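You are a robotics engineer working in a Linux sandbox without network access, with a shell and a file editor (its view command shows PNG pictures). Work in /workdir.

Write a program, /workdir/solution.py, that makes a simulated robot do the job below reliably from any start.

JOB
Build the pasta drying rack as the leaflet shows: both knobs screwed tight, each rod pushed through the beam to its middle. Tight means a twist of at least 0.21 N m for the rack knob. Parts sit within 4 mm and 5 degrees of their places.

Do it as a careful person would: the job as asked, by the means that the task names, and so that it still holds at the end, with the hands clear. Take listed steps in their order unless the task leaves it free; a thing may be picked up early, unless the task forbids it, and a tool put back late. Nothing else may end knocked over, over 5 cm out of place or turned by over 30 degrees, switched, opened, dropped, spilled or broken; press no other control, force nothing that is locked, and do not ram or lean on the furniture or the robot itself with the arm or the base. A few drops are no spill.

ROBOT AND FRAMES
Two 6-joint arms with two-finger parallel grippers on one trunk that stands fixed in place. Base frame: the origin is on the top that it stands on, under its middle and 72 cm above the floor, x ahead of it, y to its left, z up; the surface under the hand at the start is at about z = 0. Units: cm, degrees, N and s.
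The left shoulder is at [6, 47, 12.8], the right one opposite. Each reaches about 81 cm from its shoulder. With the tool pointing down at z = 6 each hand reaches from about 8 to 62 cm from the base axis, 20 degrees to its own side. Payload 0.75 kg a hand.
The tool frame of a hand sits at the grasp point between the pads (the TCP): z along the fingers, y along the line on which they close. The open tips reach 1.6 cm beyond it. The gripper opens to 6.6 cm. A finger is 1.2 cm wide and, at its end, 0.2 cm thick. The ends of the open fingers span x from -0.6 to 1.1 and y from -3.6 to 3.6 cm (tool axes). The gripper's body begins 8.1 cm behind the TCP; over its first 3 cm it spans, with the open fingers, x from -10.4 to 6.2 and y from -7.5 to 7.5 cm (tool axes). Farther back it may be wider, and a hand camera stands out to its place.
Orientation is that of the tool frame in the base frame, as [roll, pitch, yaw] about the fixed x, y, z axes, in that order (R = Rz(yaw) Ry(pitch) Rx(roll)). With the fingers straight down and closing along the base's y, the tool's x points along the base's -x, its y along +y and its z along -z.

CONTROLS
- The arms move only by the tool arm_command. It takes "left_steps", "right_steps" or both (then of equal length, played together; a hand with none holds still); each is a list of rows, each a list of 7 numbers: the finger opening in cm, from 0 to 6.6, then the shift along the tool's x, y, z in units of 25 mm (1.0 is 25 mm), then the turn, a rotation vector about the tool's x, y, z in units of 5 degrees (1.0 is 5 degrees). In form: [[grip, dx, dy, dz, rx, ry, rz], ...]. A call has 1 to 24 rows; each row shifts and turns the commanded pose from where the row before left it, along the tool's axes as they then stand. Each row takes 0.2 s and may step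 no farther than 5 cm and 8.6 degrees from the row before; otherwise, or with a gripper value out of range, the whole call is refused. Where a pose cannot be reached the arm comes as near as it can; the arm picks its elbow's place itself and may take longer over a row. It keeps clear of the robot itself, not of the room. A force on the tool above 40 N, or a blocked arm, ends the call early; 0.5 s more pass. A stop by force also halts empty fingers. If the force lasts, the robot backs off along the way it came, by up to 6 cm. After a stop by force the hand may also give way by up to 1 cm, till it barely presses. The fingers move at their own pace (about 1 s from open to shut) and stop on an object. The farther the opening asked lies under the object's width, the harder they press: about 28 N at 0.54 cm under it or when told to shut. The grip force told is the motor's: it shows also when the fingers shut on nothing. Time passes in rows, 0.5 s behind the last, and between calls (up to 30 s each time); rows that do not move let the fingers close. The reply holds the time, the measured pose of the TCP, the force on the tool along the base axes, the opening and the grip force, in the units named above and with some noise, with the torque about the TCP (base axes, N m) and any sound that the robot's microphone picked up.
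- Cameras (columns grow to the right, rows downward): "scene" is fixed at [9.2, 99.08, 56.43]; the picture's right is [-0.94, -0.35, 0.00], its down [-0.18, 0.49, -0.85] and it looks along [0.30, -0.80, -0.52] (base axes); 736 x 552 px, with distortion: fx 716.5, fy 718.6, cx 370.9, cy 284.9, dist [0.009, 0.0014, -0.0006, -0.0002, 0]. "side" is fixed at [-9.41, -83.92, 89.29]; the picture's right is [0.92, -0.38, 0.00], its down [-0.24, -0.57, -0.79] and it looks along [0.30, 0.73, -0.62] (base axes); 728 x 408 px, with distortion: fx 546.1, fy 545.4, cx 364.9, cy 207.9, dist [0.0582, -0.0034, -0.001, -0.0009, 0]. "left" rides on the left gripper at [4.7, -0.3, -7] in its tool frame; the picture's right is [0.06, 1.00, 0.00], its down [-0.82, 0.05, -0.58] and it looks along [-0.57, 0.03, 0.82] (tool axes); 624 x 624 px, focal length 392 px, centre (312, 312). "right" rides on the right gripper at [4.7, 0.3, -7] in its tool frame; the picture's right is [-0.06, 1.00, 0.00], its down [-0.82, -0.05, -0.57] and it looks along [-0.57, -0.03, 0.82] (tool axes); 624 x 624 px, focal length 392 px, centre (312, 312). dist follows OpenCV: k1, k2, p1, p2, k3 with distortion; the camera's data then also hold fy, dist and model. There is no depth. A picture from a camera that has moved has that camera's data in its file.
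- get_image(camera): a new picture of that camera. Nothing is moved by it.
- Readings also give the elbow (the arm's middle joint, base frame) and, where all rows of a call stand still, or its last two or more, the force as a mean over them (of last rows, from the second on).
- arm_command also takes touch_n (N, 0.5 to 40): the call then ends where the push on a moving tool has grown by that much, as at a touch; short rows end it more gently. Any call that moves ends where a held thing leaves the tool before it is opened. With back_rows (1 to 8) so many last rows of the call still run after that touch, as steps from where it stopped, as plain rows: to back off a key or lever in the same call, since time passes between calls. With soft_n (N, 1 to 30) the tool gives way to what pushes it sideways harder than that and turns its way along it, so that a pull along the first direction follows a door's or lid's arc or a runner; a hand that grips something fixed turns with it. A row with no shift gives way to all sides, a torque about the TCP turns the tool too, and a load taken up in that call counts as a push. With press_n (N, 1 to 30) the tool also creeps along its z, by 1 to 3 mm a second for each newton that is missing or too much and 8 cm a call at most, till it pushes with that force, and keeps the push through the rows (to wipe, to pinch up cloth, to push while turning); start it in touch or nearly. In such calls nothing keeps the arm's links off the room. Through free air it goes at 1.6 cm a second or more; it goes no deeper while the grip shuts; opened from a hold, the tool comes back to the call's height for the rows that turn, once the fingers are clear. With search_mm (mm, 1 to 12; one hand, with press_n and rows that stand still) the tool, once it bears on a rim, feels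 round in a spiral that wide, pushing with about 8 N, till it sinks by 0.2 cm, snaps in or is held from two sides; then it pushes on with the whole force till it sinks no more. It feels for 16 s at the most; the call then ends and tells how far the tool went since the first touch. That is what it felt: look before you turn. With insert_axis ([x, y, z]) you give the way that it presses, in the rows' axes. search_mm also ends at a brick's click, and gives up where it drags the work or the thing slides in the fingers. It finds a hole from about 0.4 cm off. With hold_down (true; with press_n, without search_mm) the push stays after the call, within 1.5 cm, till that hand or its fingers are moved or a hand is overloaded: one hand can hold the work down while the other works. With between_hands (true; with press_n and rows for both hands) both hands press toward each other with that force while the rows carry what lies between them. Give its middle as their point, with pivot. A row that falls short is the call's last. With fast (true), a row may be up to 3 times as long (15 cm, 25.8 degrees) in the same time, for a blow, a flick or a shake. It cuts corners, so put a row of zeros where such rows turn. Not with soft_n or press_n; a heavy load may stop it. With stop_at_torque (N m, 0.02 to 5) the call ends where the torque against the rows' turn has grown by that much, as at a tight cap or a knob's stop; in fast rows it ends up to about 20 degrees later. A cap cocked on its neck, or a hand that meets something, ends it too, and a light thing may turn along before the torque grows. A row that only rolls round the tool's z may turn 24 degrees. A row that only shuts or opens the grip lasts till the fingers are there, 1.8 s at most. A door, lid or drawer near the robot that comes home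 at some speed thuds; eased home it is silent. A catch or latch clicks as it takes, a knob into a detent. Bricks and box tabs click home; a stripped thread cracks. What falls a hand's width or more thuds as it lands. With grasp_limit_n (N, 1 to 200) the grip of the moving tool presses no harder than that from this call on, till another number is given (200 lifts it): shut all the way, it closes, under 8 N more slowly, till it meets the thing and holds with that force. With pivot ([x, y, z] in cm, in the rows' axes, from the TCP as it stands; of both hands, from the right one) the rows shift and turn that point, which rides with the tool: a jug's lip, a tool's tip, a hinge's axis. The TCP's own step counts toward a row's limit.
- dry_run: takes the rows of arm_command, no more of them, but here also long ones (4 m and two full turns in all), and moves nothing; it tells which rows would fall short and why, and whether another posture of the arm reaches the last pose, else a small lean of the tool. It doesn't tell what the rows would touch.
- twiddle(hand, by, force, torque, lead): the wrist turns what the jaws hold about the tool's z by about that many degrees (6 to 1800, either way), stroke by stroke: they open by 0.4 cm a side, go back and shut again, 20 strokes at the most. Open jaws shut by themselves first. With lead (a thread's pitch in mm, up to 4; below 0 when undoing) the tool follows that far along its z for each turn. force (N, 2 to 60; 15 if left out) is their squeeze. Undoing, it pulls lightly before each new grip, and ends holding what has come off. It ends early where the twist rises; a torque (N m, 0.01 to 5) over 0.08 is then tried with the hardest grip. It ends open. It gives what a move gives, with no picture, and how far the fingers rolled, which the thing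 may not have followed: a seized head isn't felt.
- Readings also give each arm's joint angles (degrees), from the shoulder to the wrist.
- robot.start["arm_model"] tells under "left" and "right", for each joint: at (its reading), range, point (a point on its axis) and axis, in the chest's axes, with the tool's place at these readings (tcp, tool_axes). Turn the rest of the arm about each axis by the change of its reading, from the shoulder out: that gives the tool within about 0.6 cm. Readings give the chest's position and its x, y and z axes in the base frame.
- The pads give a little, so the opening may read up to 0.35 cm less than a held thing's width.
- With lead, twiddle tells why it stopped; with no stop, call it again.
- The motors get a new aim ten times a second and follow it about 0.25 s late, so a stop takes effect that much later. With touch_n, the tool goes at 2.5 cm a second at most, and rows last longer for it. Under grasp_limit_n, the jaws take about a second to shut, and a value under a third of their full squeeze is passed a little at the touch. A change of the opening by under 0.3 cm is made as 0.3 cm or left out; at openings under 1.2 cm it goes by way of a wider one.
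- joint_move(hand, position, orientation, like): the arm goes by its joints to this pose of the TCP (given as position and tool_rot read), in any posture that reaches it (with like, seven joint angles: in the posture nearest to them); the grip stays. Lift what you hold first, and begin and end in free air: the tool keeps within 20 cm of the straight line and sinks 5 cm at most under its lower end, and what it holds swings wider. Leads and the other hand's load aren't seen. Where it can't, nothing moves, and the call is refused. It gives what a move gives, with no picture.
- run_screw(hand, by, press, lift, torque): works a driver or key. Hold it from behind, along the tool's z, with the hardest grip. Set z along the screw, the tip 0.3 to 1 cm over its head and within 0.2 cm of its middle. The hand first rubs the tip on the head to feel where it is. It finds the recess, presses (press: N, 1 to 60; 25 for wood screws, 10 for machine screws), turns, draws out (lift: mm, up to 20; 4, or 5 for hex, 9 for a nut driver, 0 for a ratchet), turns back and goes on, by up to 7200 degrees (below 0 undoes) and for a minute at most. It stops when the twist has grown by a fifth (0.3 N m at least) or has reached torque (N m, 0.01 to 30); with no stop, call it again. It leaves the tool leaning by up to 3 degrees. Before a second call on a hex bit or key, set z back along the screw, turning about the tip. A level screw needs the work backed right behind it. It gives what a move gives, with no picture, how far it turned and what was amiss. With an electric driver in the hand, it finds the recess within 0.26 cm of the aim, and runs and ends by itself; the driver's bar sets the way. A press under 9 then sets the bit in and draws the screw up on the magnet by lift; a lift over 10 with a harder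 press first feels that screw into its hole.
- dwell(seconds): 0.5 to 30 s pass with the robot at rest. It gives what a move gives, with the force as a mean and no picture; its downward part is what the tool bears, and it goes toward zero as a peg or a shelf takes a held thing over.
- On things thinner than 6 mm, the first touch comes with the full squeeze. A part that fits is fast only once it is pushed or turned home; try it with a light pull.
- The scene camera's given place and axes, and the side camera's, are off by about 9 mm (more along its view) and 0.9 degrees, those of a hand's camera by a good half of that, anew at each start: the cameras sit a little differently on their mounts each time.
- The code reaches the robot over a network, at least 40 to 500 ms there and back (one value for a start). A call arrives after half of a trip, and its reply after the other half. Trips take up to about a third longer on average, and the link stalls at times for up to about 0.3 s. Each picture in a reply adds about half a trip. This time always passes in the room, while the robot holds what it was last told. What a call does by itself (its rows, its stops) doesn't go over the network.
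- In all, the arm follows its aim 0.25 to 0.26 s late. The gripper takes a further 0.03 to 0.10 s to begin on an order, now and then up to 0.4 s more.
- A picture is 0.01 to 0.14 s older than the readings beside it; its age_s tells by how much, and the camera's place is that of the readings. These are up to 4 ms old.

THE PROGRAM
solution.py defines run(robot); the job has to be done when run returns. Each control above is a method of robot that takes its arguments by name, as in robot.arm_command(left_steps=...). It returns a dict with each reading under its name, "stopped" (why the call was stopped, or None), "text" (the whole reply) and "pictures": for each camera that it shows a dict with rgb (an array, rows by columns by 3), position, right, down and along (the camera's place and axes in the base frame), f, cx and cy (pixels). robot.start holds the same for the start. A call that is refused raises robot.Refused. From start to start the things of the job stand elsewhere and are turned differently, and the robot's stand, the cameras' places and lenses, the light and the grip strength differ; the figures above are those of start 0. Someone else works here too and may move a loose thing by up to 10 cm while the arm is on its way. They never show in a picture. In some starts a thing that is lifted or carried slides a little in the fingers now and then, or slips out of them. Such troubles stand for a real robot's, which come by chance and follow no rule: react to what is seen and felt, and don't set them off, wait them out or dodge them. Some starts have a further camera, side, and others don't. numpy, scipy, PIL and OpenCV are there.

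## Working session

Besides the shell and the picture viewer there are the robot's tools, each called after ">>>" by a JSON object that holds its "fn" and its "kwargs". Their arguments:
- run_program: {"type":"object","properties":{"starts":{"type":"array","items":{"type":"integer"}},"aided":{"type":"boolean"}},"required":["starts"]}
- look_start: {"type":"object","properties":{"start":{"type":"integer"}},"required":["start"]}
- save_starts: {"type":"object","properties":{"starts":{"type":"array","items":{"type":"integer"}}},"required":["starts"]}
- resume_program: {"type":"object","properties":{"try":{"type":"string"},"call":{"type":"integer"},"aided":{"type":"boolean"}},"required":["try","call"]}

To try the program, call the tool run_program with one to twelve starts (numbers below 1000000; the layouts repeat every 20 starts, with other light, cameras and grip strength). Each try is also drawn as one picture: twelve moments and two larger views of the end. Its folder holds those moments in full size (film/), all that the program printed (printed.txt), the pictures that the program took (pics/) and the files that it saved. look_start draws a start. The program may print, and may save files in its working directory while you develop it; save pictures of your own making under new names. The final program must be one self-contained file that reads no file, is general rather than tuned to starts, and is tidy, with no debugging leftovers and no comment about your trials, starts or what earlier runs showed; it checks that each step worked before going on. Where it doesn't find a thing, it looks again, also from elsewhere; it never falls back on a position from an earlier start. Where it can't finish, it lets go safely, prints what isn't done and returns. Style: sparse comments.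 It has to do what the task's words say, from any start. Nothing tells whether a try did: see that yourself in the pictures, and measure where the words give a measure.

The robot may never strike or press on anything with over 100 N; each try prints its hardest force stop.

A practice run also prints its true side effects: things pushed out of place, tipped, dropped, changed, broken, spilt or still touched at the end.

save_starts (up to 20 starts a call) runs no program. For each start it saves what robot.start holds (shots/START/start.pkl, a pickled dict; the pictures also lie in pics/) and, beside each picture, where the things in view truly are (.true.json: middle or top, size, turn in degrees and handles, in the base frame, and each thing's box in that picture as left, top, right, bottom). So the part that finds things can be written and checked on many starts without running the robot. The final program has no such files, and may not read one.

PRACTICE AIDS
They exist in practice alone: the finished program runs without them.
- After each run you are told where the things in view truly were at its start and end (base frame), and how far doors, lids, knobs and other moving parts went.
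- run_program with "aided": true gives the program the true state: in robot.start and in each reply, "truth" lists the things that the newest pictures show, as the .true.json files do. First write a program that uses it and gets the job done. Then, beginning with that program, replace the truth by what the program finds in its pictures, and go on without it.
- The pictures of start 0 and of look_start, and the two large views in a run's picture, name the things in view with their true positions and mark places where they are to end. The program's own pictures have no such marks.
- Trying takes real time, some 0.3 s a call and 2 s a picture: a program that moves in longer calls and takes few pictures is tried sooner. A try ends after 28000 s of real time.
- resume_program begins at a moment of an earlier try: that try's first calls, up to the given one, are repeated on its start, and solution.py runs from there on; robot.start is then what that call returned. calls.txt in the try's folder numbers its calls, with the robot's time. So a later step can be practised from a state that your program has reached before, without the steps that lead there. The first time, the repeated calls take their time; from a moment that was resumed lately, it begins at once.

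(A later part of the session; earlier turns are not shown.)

View /workdir/pics/scenes0.png

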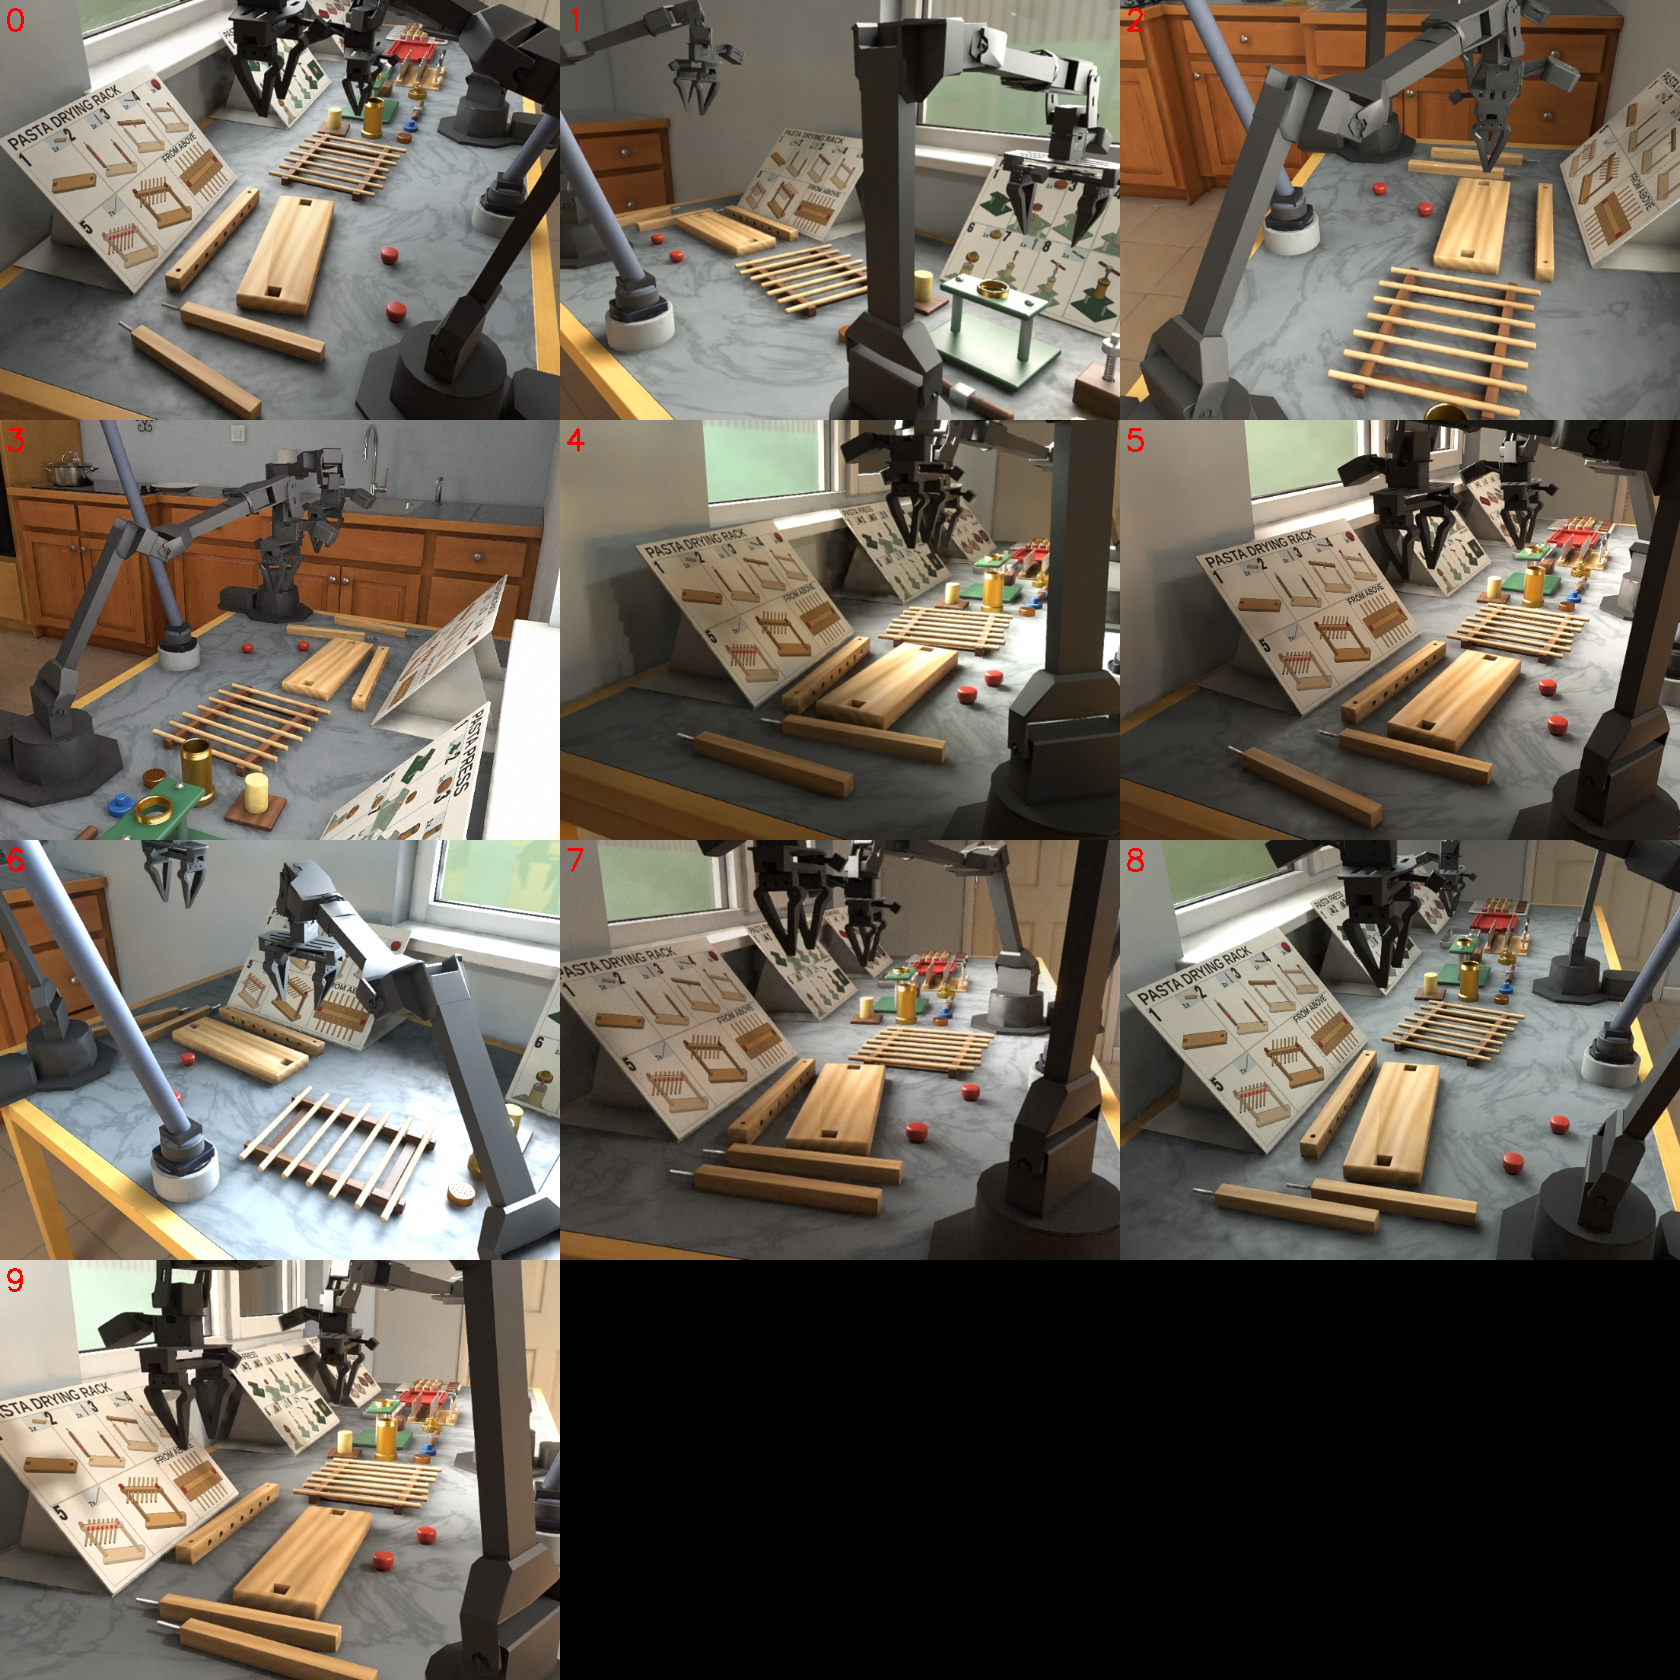

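View /workdir/pics/scenes1.png

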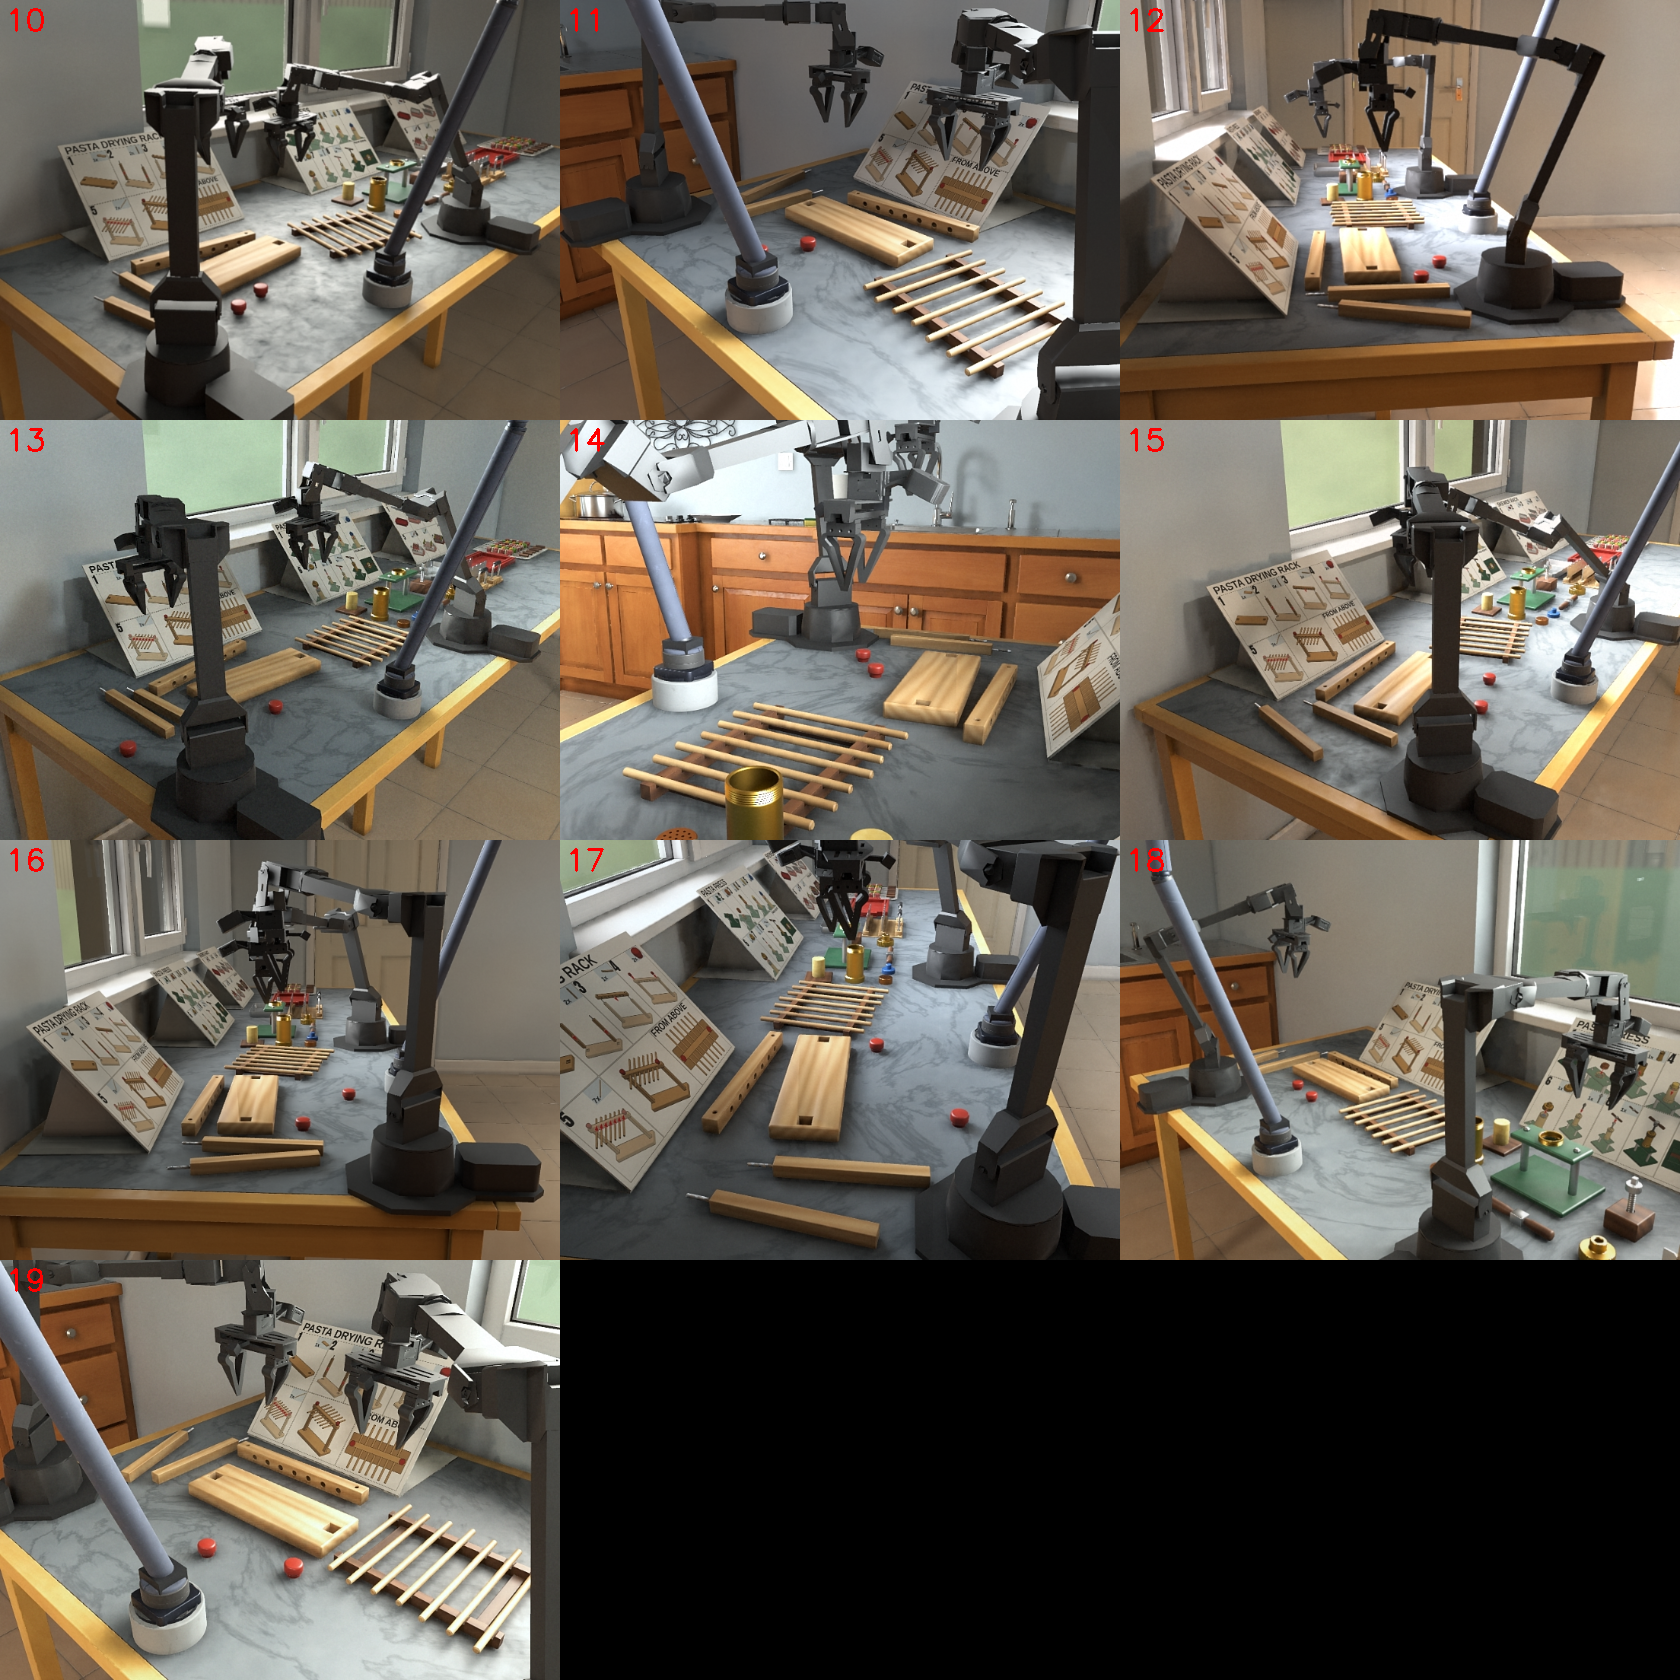

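```bash
cd /workdir; python3 -c "
import cv2,numpy as np
for cam in ['left','right']:
    ims=[]
    for s in range(20):
        im=cv2.imread(f'shots/{s}/pics/000_{cam}.png'); im=cv2.resize(im,(400,400)); cv2.putText(im,str(s),(5,30),0,1,(0,0,255),2); ims.append(im)
    cv2.imwrite(f'pics/{cam}s.png',np.vstack([np.hstack(ims[i*5:i*5+5]) for i in range(4)]))
"
```

```text
(no output)
```

View /workdir/pics/lefts.png

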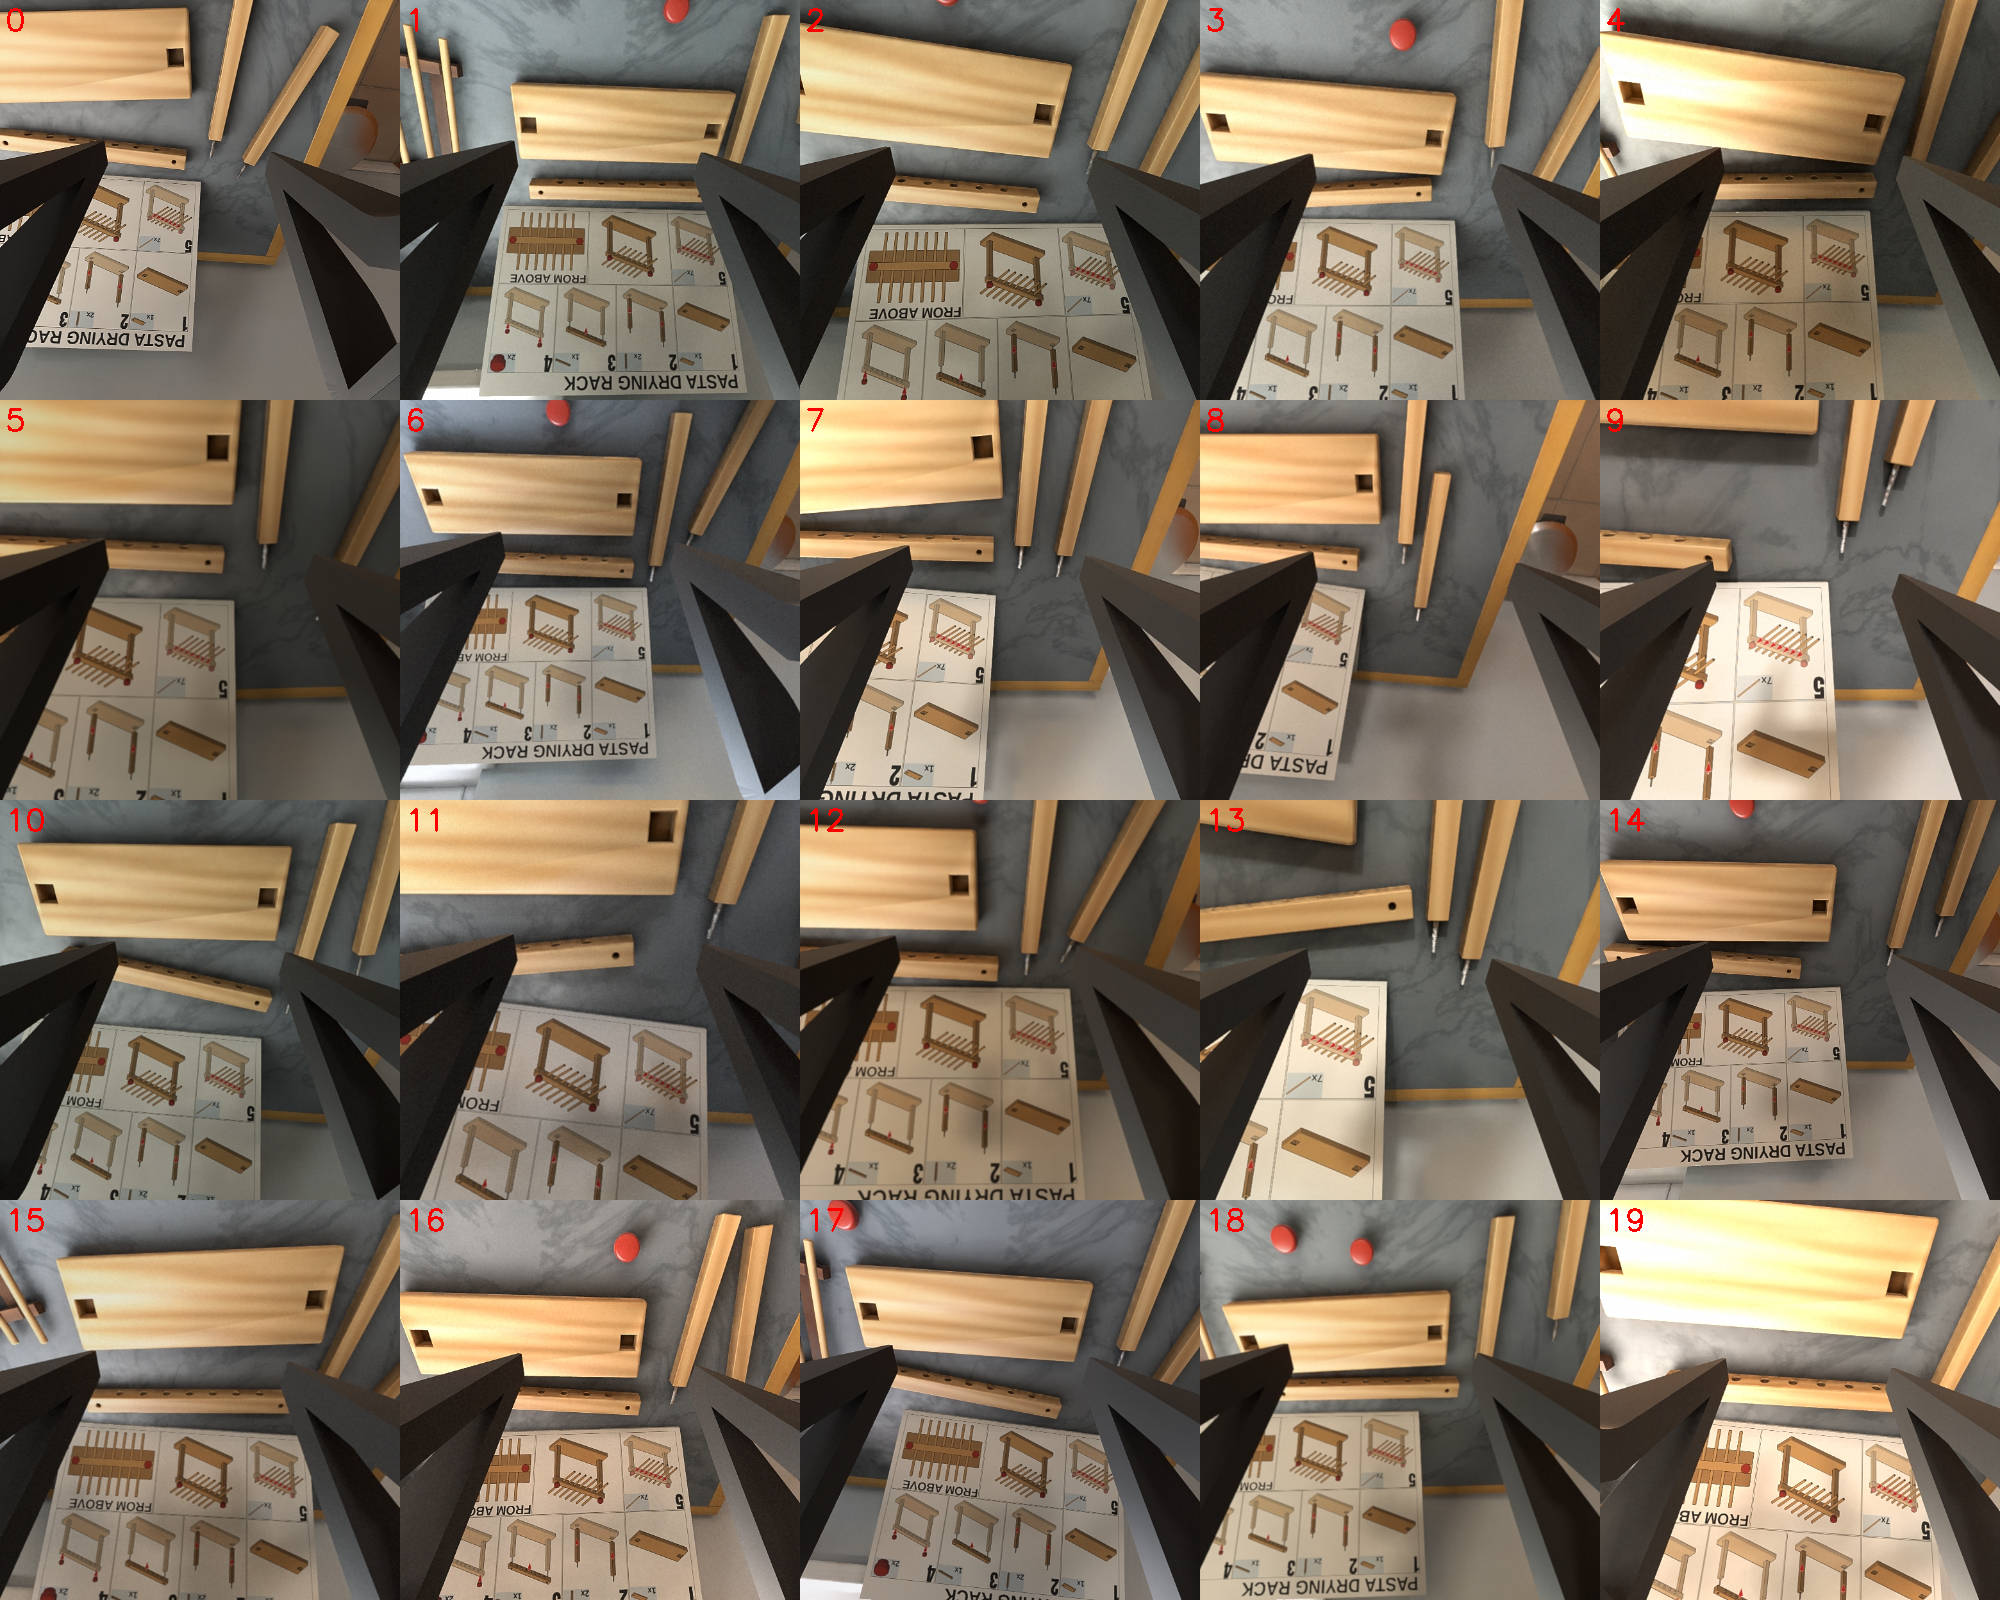

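View /workdir/pics/rights.png

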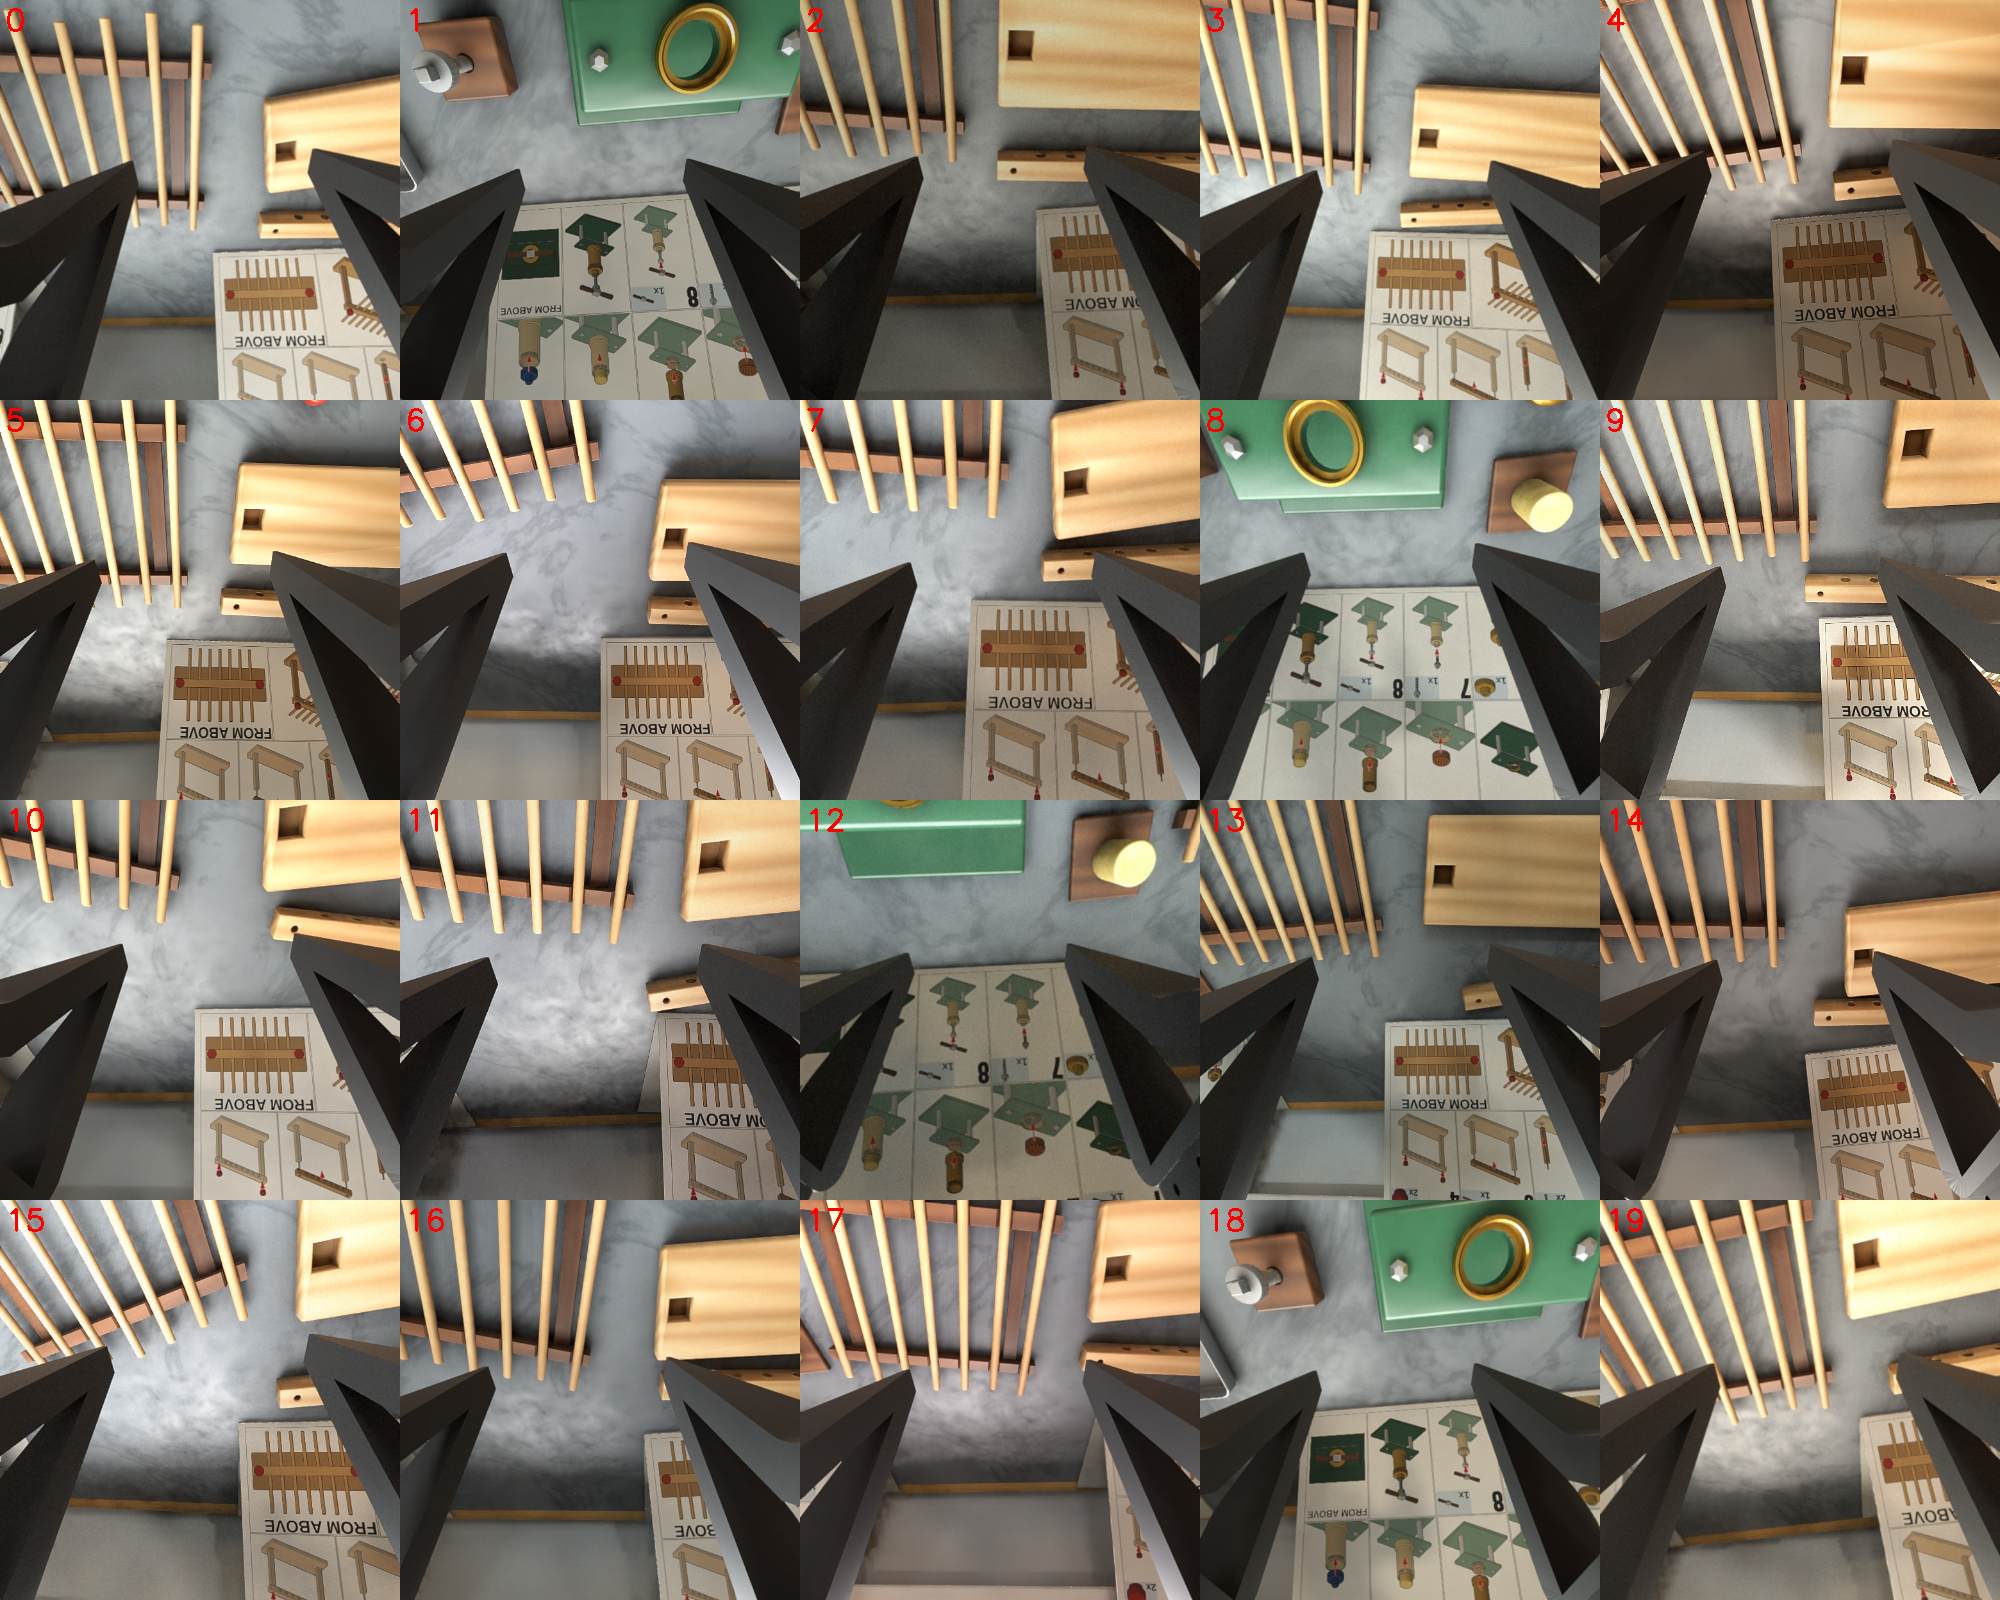

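```bash
cd /workdir; python3 -c "
import cv2,numpy as np
im=cv2.imread('shots/15/pics/000_left.png')[330:624,60:560]
im=cv2.rotate(im,cv2.ROTATE_180)
im=cv2.resize(im,None,fx=3,fy=3,interpolation=cv2.INTER_CUBIC)
im=np.clip(im*1.6,0,255).astype('uint8')
cv2.imwrite('pics/leaflet.png',im)
"
```

```text
(no output)
```

View /workdir/pics/leaflet.png

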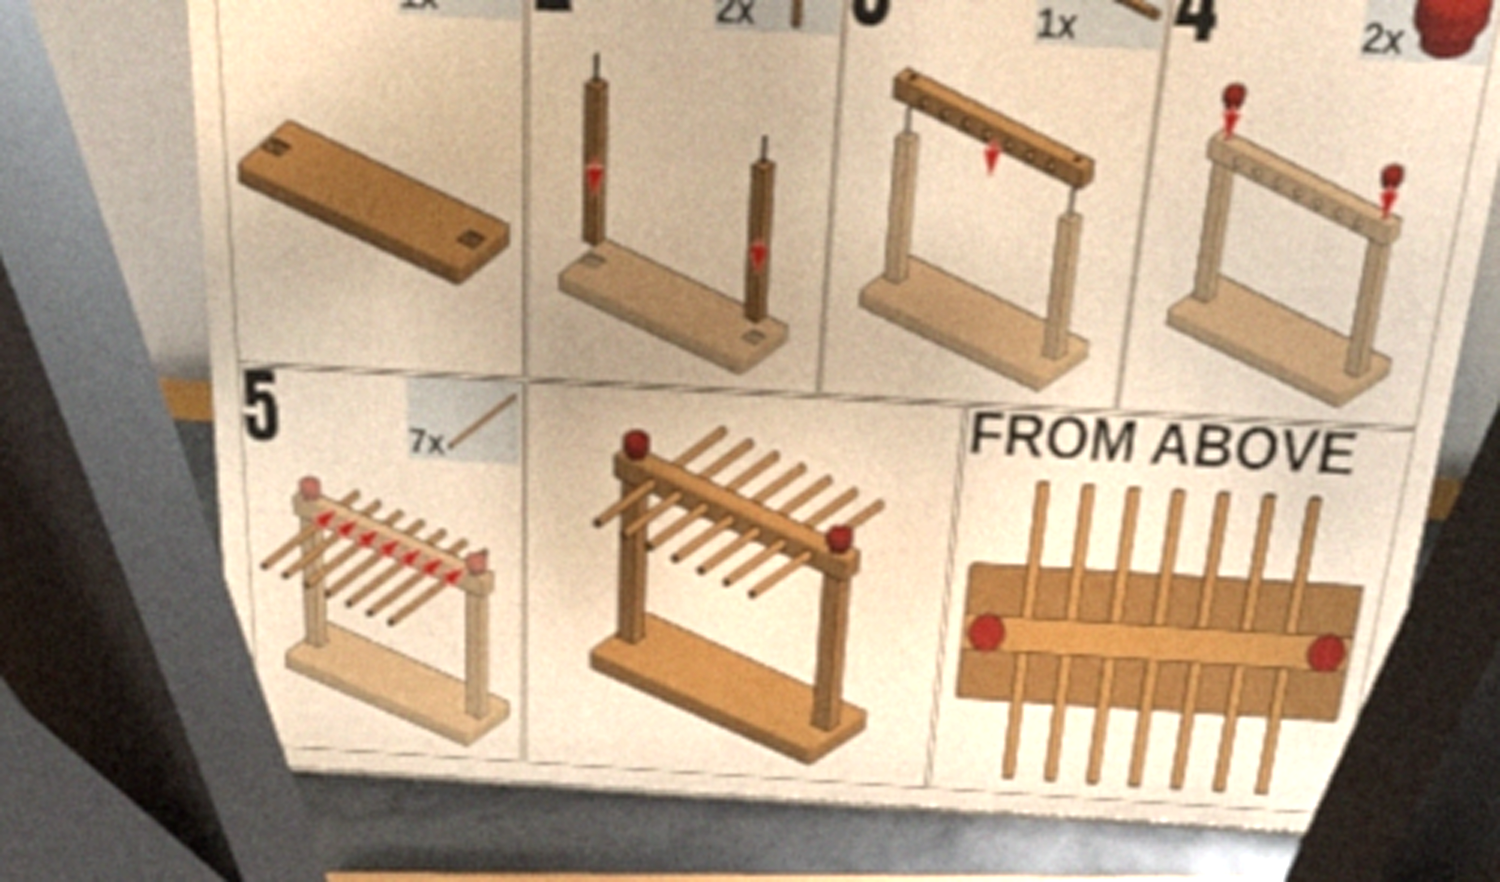

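```bash
cd /workdir; cat > solution.py <<'EOF'
import os, sys, time, pickle
import numpy as np
def run(robot):
    print(os.getcwd(), os.listdir('.'), sys.version, os.path.exists('/workdir/shots'))
    print([a for a in dir(robot) if not a.startswith('_')])
    print(robot.start.keys())
    print(robot.start.get('truth'))
    def show(r):
        print({k:v for k,v in r.items() if k not in('pictures','text','truth')}, list(r.get('pictures',{})))
        print('TEXT', r['text'])
    for g in (3.0, 2.2, 1.0, 0.0):
        r=robot.arm_command(left_steps=[[g,0,0,0,0,0,0]]*2, right_steps=[[g,0,0,0,0,0,0]]*2)
        show(r)
        r=robot.get_image(camera='left'); show(r)
    for i in range(4):
        r=robot.arm_command(left_steps=[[0,0,0,0.04,0,0,0]])
        print(r['t'], r['left_position'], r['left_tool_rot'], r['left_force'], list(r['pictures']))
    for i in range(4):
        r=robot.arm_command(left_steps=[[0,0,0,-0.04,0,0,0]])
        print(r['t'], r['left_position'], r['left_tool_rot'], r['left_force'])
    r=robot.dry_run(left_steps=[[0,0,-20,0,0,0,0]]); show(r)
    r=robot.dwell(seconds=1); show(r)
EOF
```

```text
(no output)
```

>>> {"fn": "run_program", "kwargs": {"starts": [0], "aided": true}}

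```text
start 0: the program ran to its end; ended at 16 s after 18 calls; force stops 0; side effects: none; picture: runs/002_start0/film.png
truly, at the start (base frame, cm): drying rack base middle [34.4, 22.9, 1.3], turned -83.0 degrees; drilled beam middle [48.3, 23.4, 1.4], turned -91.0 degrees; rack post middle [39.4, 53.5, 1.1], turned -108.0 degrees; rack post middle [35.2, 44.5, 1.1], turned -93.0 degrees; drying rod middle [36.2, -1.1, 1.7], turned -94.0 degrees; drying rod middle [35.2, -5.0, 1.7], turned -94.0 degrees; drying rod middle [35.4, -9.1, 1.7], turned -94.0 degrees; drying rod middle [35.5, -13.1, 1.7], turned -94.0 degrees; drying rod middle [34.5, -17.0, 1.7], turned -94.0 degrees; drying rod middle [34.4, -21.0, 1.7], turned -94.0 degrees; drying rod middle [33.5, -25.0, 1.7], turned -94.0 degrees; rack knob middle [17.8, 19.3, 1.2], turned 52.0 degrees; rack knob middle [14.2, 33.3, 1.2], turned 30.0 degrees; rod rest middle [35.0, -13.1, 1.0], turned -94.0 degrees; press barrel middle [32.0, -34.5, 4.8], turned -90.0 degrees; bronze pasta die middle [23.5, -34.0, 0.8], turned 0.0 degrees
truly, at the end (base frame, cm): drying rack base middle [34.4, 22.9, 1.3], turned -83.0 degrees; drilled beam middle [48.3, 23.4, 1.4], turned -91.0 degrees; rack post middle [39.4, 53.5, 1.1], turned -108.0 degrees; rack post middle [35.2, 44.5, 1.1], turned -93.0 degrees; drying rod middle [36.2, -1.1, 1.7], turned -94.0 degrees; drying rod middle [35.2, -5.0, 1.7], turned -94.0 degrees; drying rod middle [35.4, -9.1, 1.7], turned -94.0 degrees; drying rod middle [35.5, -13.1, 1.7], turned -94.0 degrees; drying rod middle [34.5, -17.0, 1.7], turned -94.0 degrees; drying rod middle [34.4, -21.0, 1.7], turned -94.0 degrees; drying rod middle [33.5, -25.0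, 1.7], turned -94.0 degrees; rack knob middle [17.8, 19.3, 1.2], turned 52.0 degrees; rack knob middle [14.2, 33.3, 1.2], turned 30.0 degrees; rod rest middle [35.0, -13.1, 1.0], turned -94.0 degrees; press barrel middle [32.0, -34.5, 4.8], turned -90.0 degrees; bronze pasta die middle [23.5, -34.0, 0.8], turned 0.0 degrees
} ['left']
TEXT taken
7.5 [32.13, 39.44, 34.55] [179.9, -0.5, -179.9] [0.9, -0.1, 1.6] []
8.4 [32.14, 39.44, 34.54] [179.9, -0.5, -179.9] [-0.1, 0.0, 2.7] []
9.3 [32.15, 39.42, 34.3] [179.8, -0.7, -179.9] [2.1, -0.8, 1.6] []
10.2 [32.17, 39.43, 34.15] [179.8, -0.8, -179.9] [2.7, -1.4, 2.2] []
11.1 [32.17, 39.43, 34.15] [179.8, -0.8, -179.9] [1.6, -1.2, 1.7]
11.9 [32.16, 39.43, 34.15] [179.8, -0.8, -179.9] [-0.3, 0.4, -0.4]
12.8 [32.12, 39.46, 34.17] [179.8, -0.9, -179.9] [-1.2, 0.6, -1.7]
13.7 [32.1, 39.45, 34.32] [179.8, -0.8, -179.9] [-1.7, 0.4, -2.9]
{'stopped': None, 'left hand would fall short': 'row 1 (row 1: joint 5 at its end (1 is at the shoulder); short by 23.1 cm and 0.0 degrees; no clear posture reaches the last pose from here)'} []
TEXT left hand would fall short: row 1 (row 1: joint 5 at its end (1 is at the shoulder); short by 23.1 cm and 0.0 degrees; no clear posture reaches the last pose from here)
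{'stopped': None, 't': 15.6, 'left_position': [32.11, 39.44, 34.35], 'left_tool_rot': [179.8, -0.7, -179.9], 'left_force': [-1.8, 0.3, -2.9], 'left_mean force': [-2.03, 0.61, -2.92], 'left_wrist_torque': [-0.02, -0.12, -0.01], 'left_width': 0.0, 'left_grasp_force': 21.9, 'left_joint angles': [16.1, -12.1, 0.0, 80.7, 0.0, 112.2, 16.2], 'left_elbow': [5.51, 47.08, 43.4], 'right_position': [28.92, 0.4, 21.42], 'right_tool_rot': [-179.1, -0.5, -179.7], 'right_force': [2.5, 3.0, 1.3], 'right_mean force': [1.16, 2.38, 1.01], 'right_wrist_torque': [-0.04, 0.05, 0.02], 'right_width': 0.0, 'right_grasp_force': 22.2, 'right_joint angles': [64.2, 44.3, 0.0, 23.5, 0.1, 113.1, 63.9], 'right_elbow': [17.0, -24.3, 30.1], 'chest position': [-0.0, -0.01, 12.8], 'chest axes': [[1.0, 0.0, 0.0], [0.0, 1.0, 0.0], [0.0, 0.0, 1.0]]} []
TEXT t: 15.6
left_position: [32.11, 39.44, 34.35]
left_tool_rot: [179.8, -0.7, -179.9]
left_force: [-1.8, 0.3, -2.9]
left_mean force: [-2.03, 0.61, -2.92]
left_wrist_torque: [-0.02, -0.12, -0.01]
left_width: 0.0
left_grasp_force: 21.9
left_joint angles: [16.1, -12.1, 0.0, 80.7, 0.0, 112.2, 16.2]
left_elbow: [5.51, 47.08, 43.4]
right_position: [28.92, 0.4, 21.42]
right_tool_rot: [-179.1, -0.5, -179.7]
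right_force: [2.5, 3.0, 1.3]
right_mean force: [1.16, 2.38, 1.01]
right_wrist_torque: [-0.04, 0.05, 0.02]
right_width: 0.0
right_grasp_force: 22.2
right_joint angles: [64.2, 44.3, 0.0, 23.5, 0.1, 113.1, 63.9]
right_elbow: [17.0, -24.3, 30.1]
chest position: [-0.0, -0.01, 12.8]
chest axes: [[1.0, 0.0, 0.0], [0.0, 1.0, 0.0], [0.0, 0.0, 1.0]]
```

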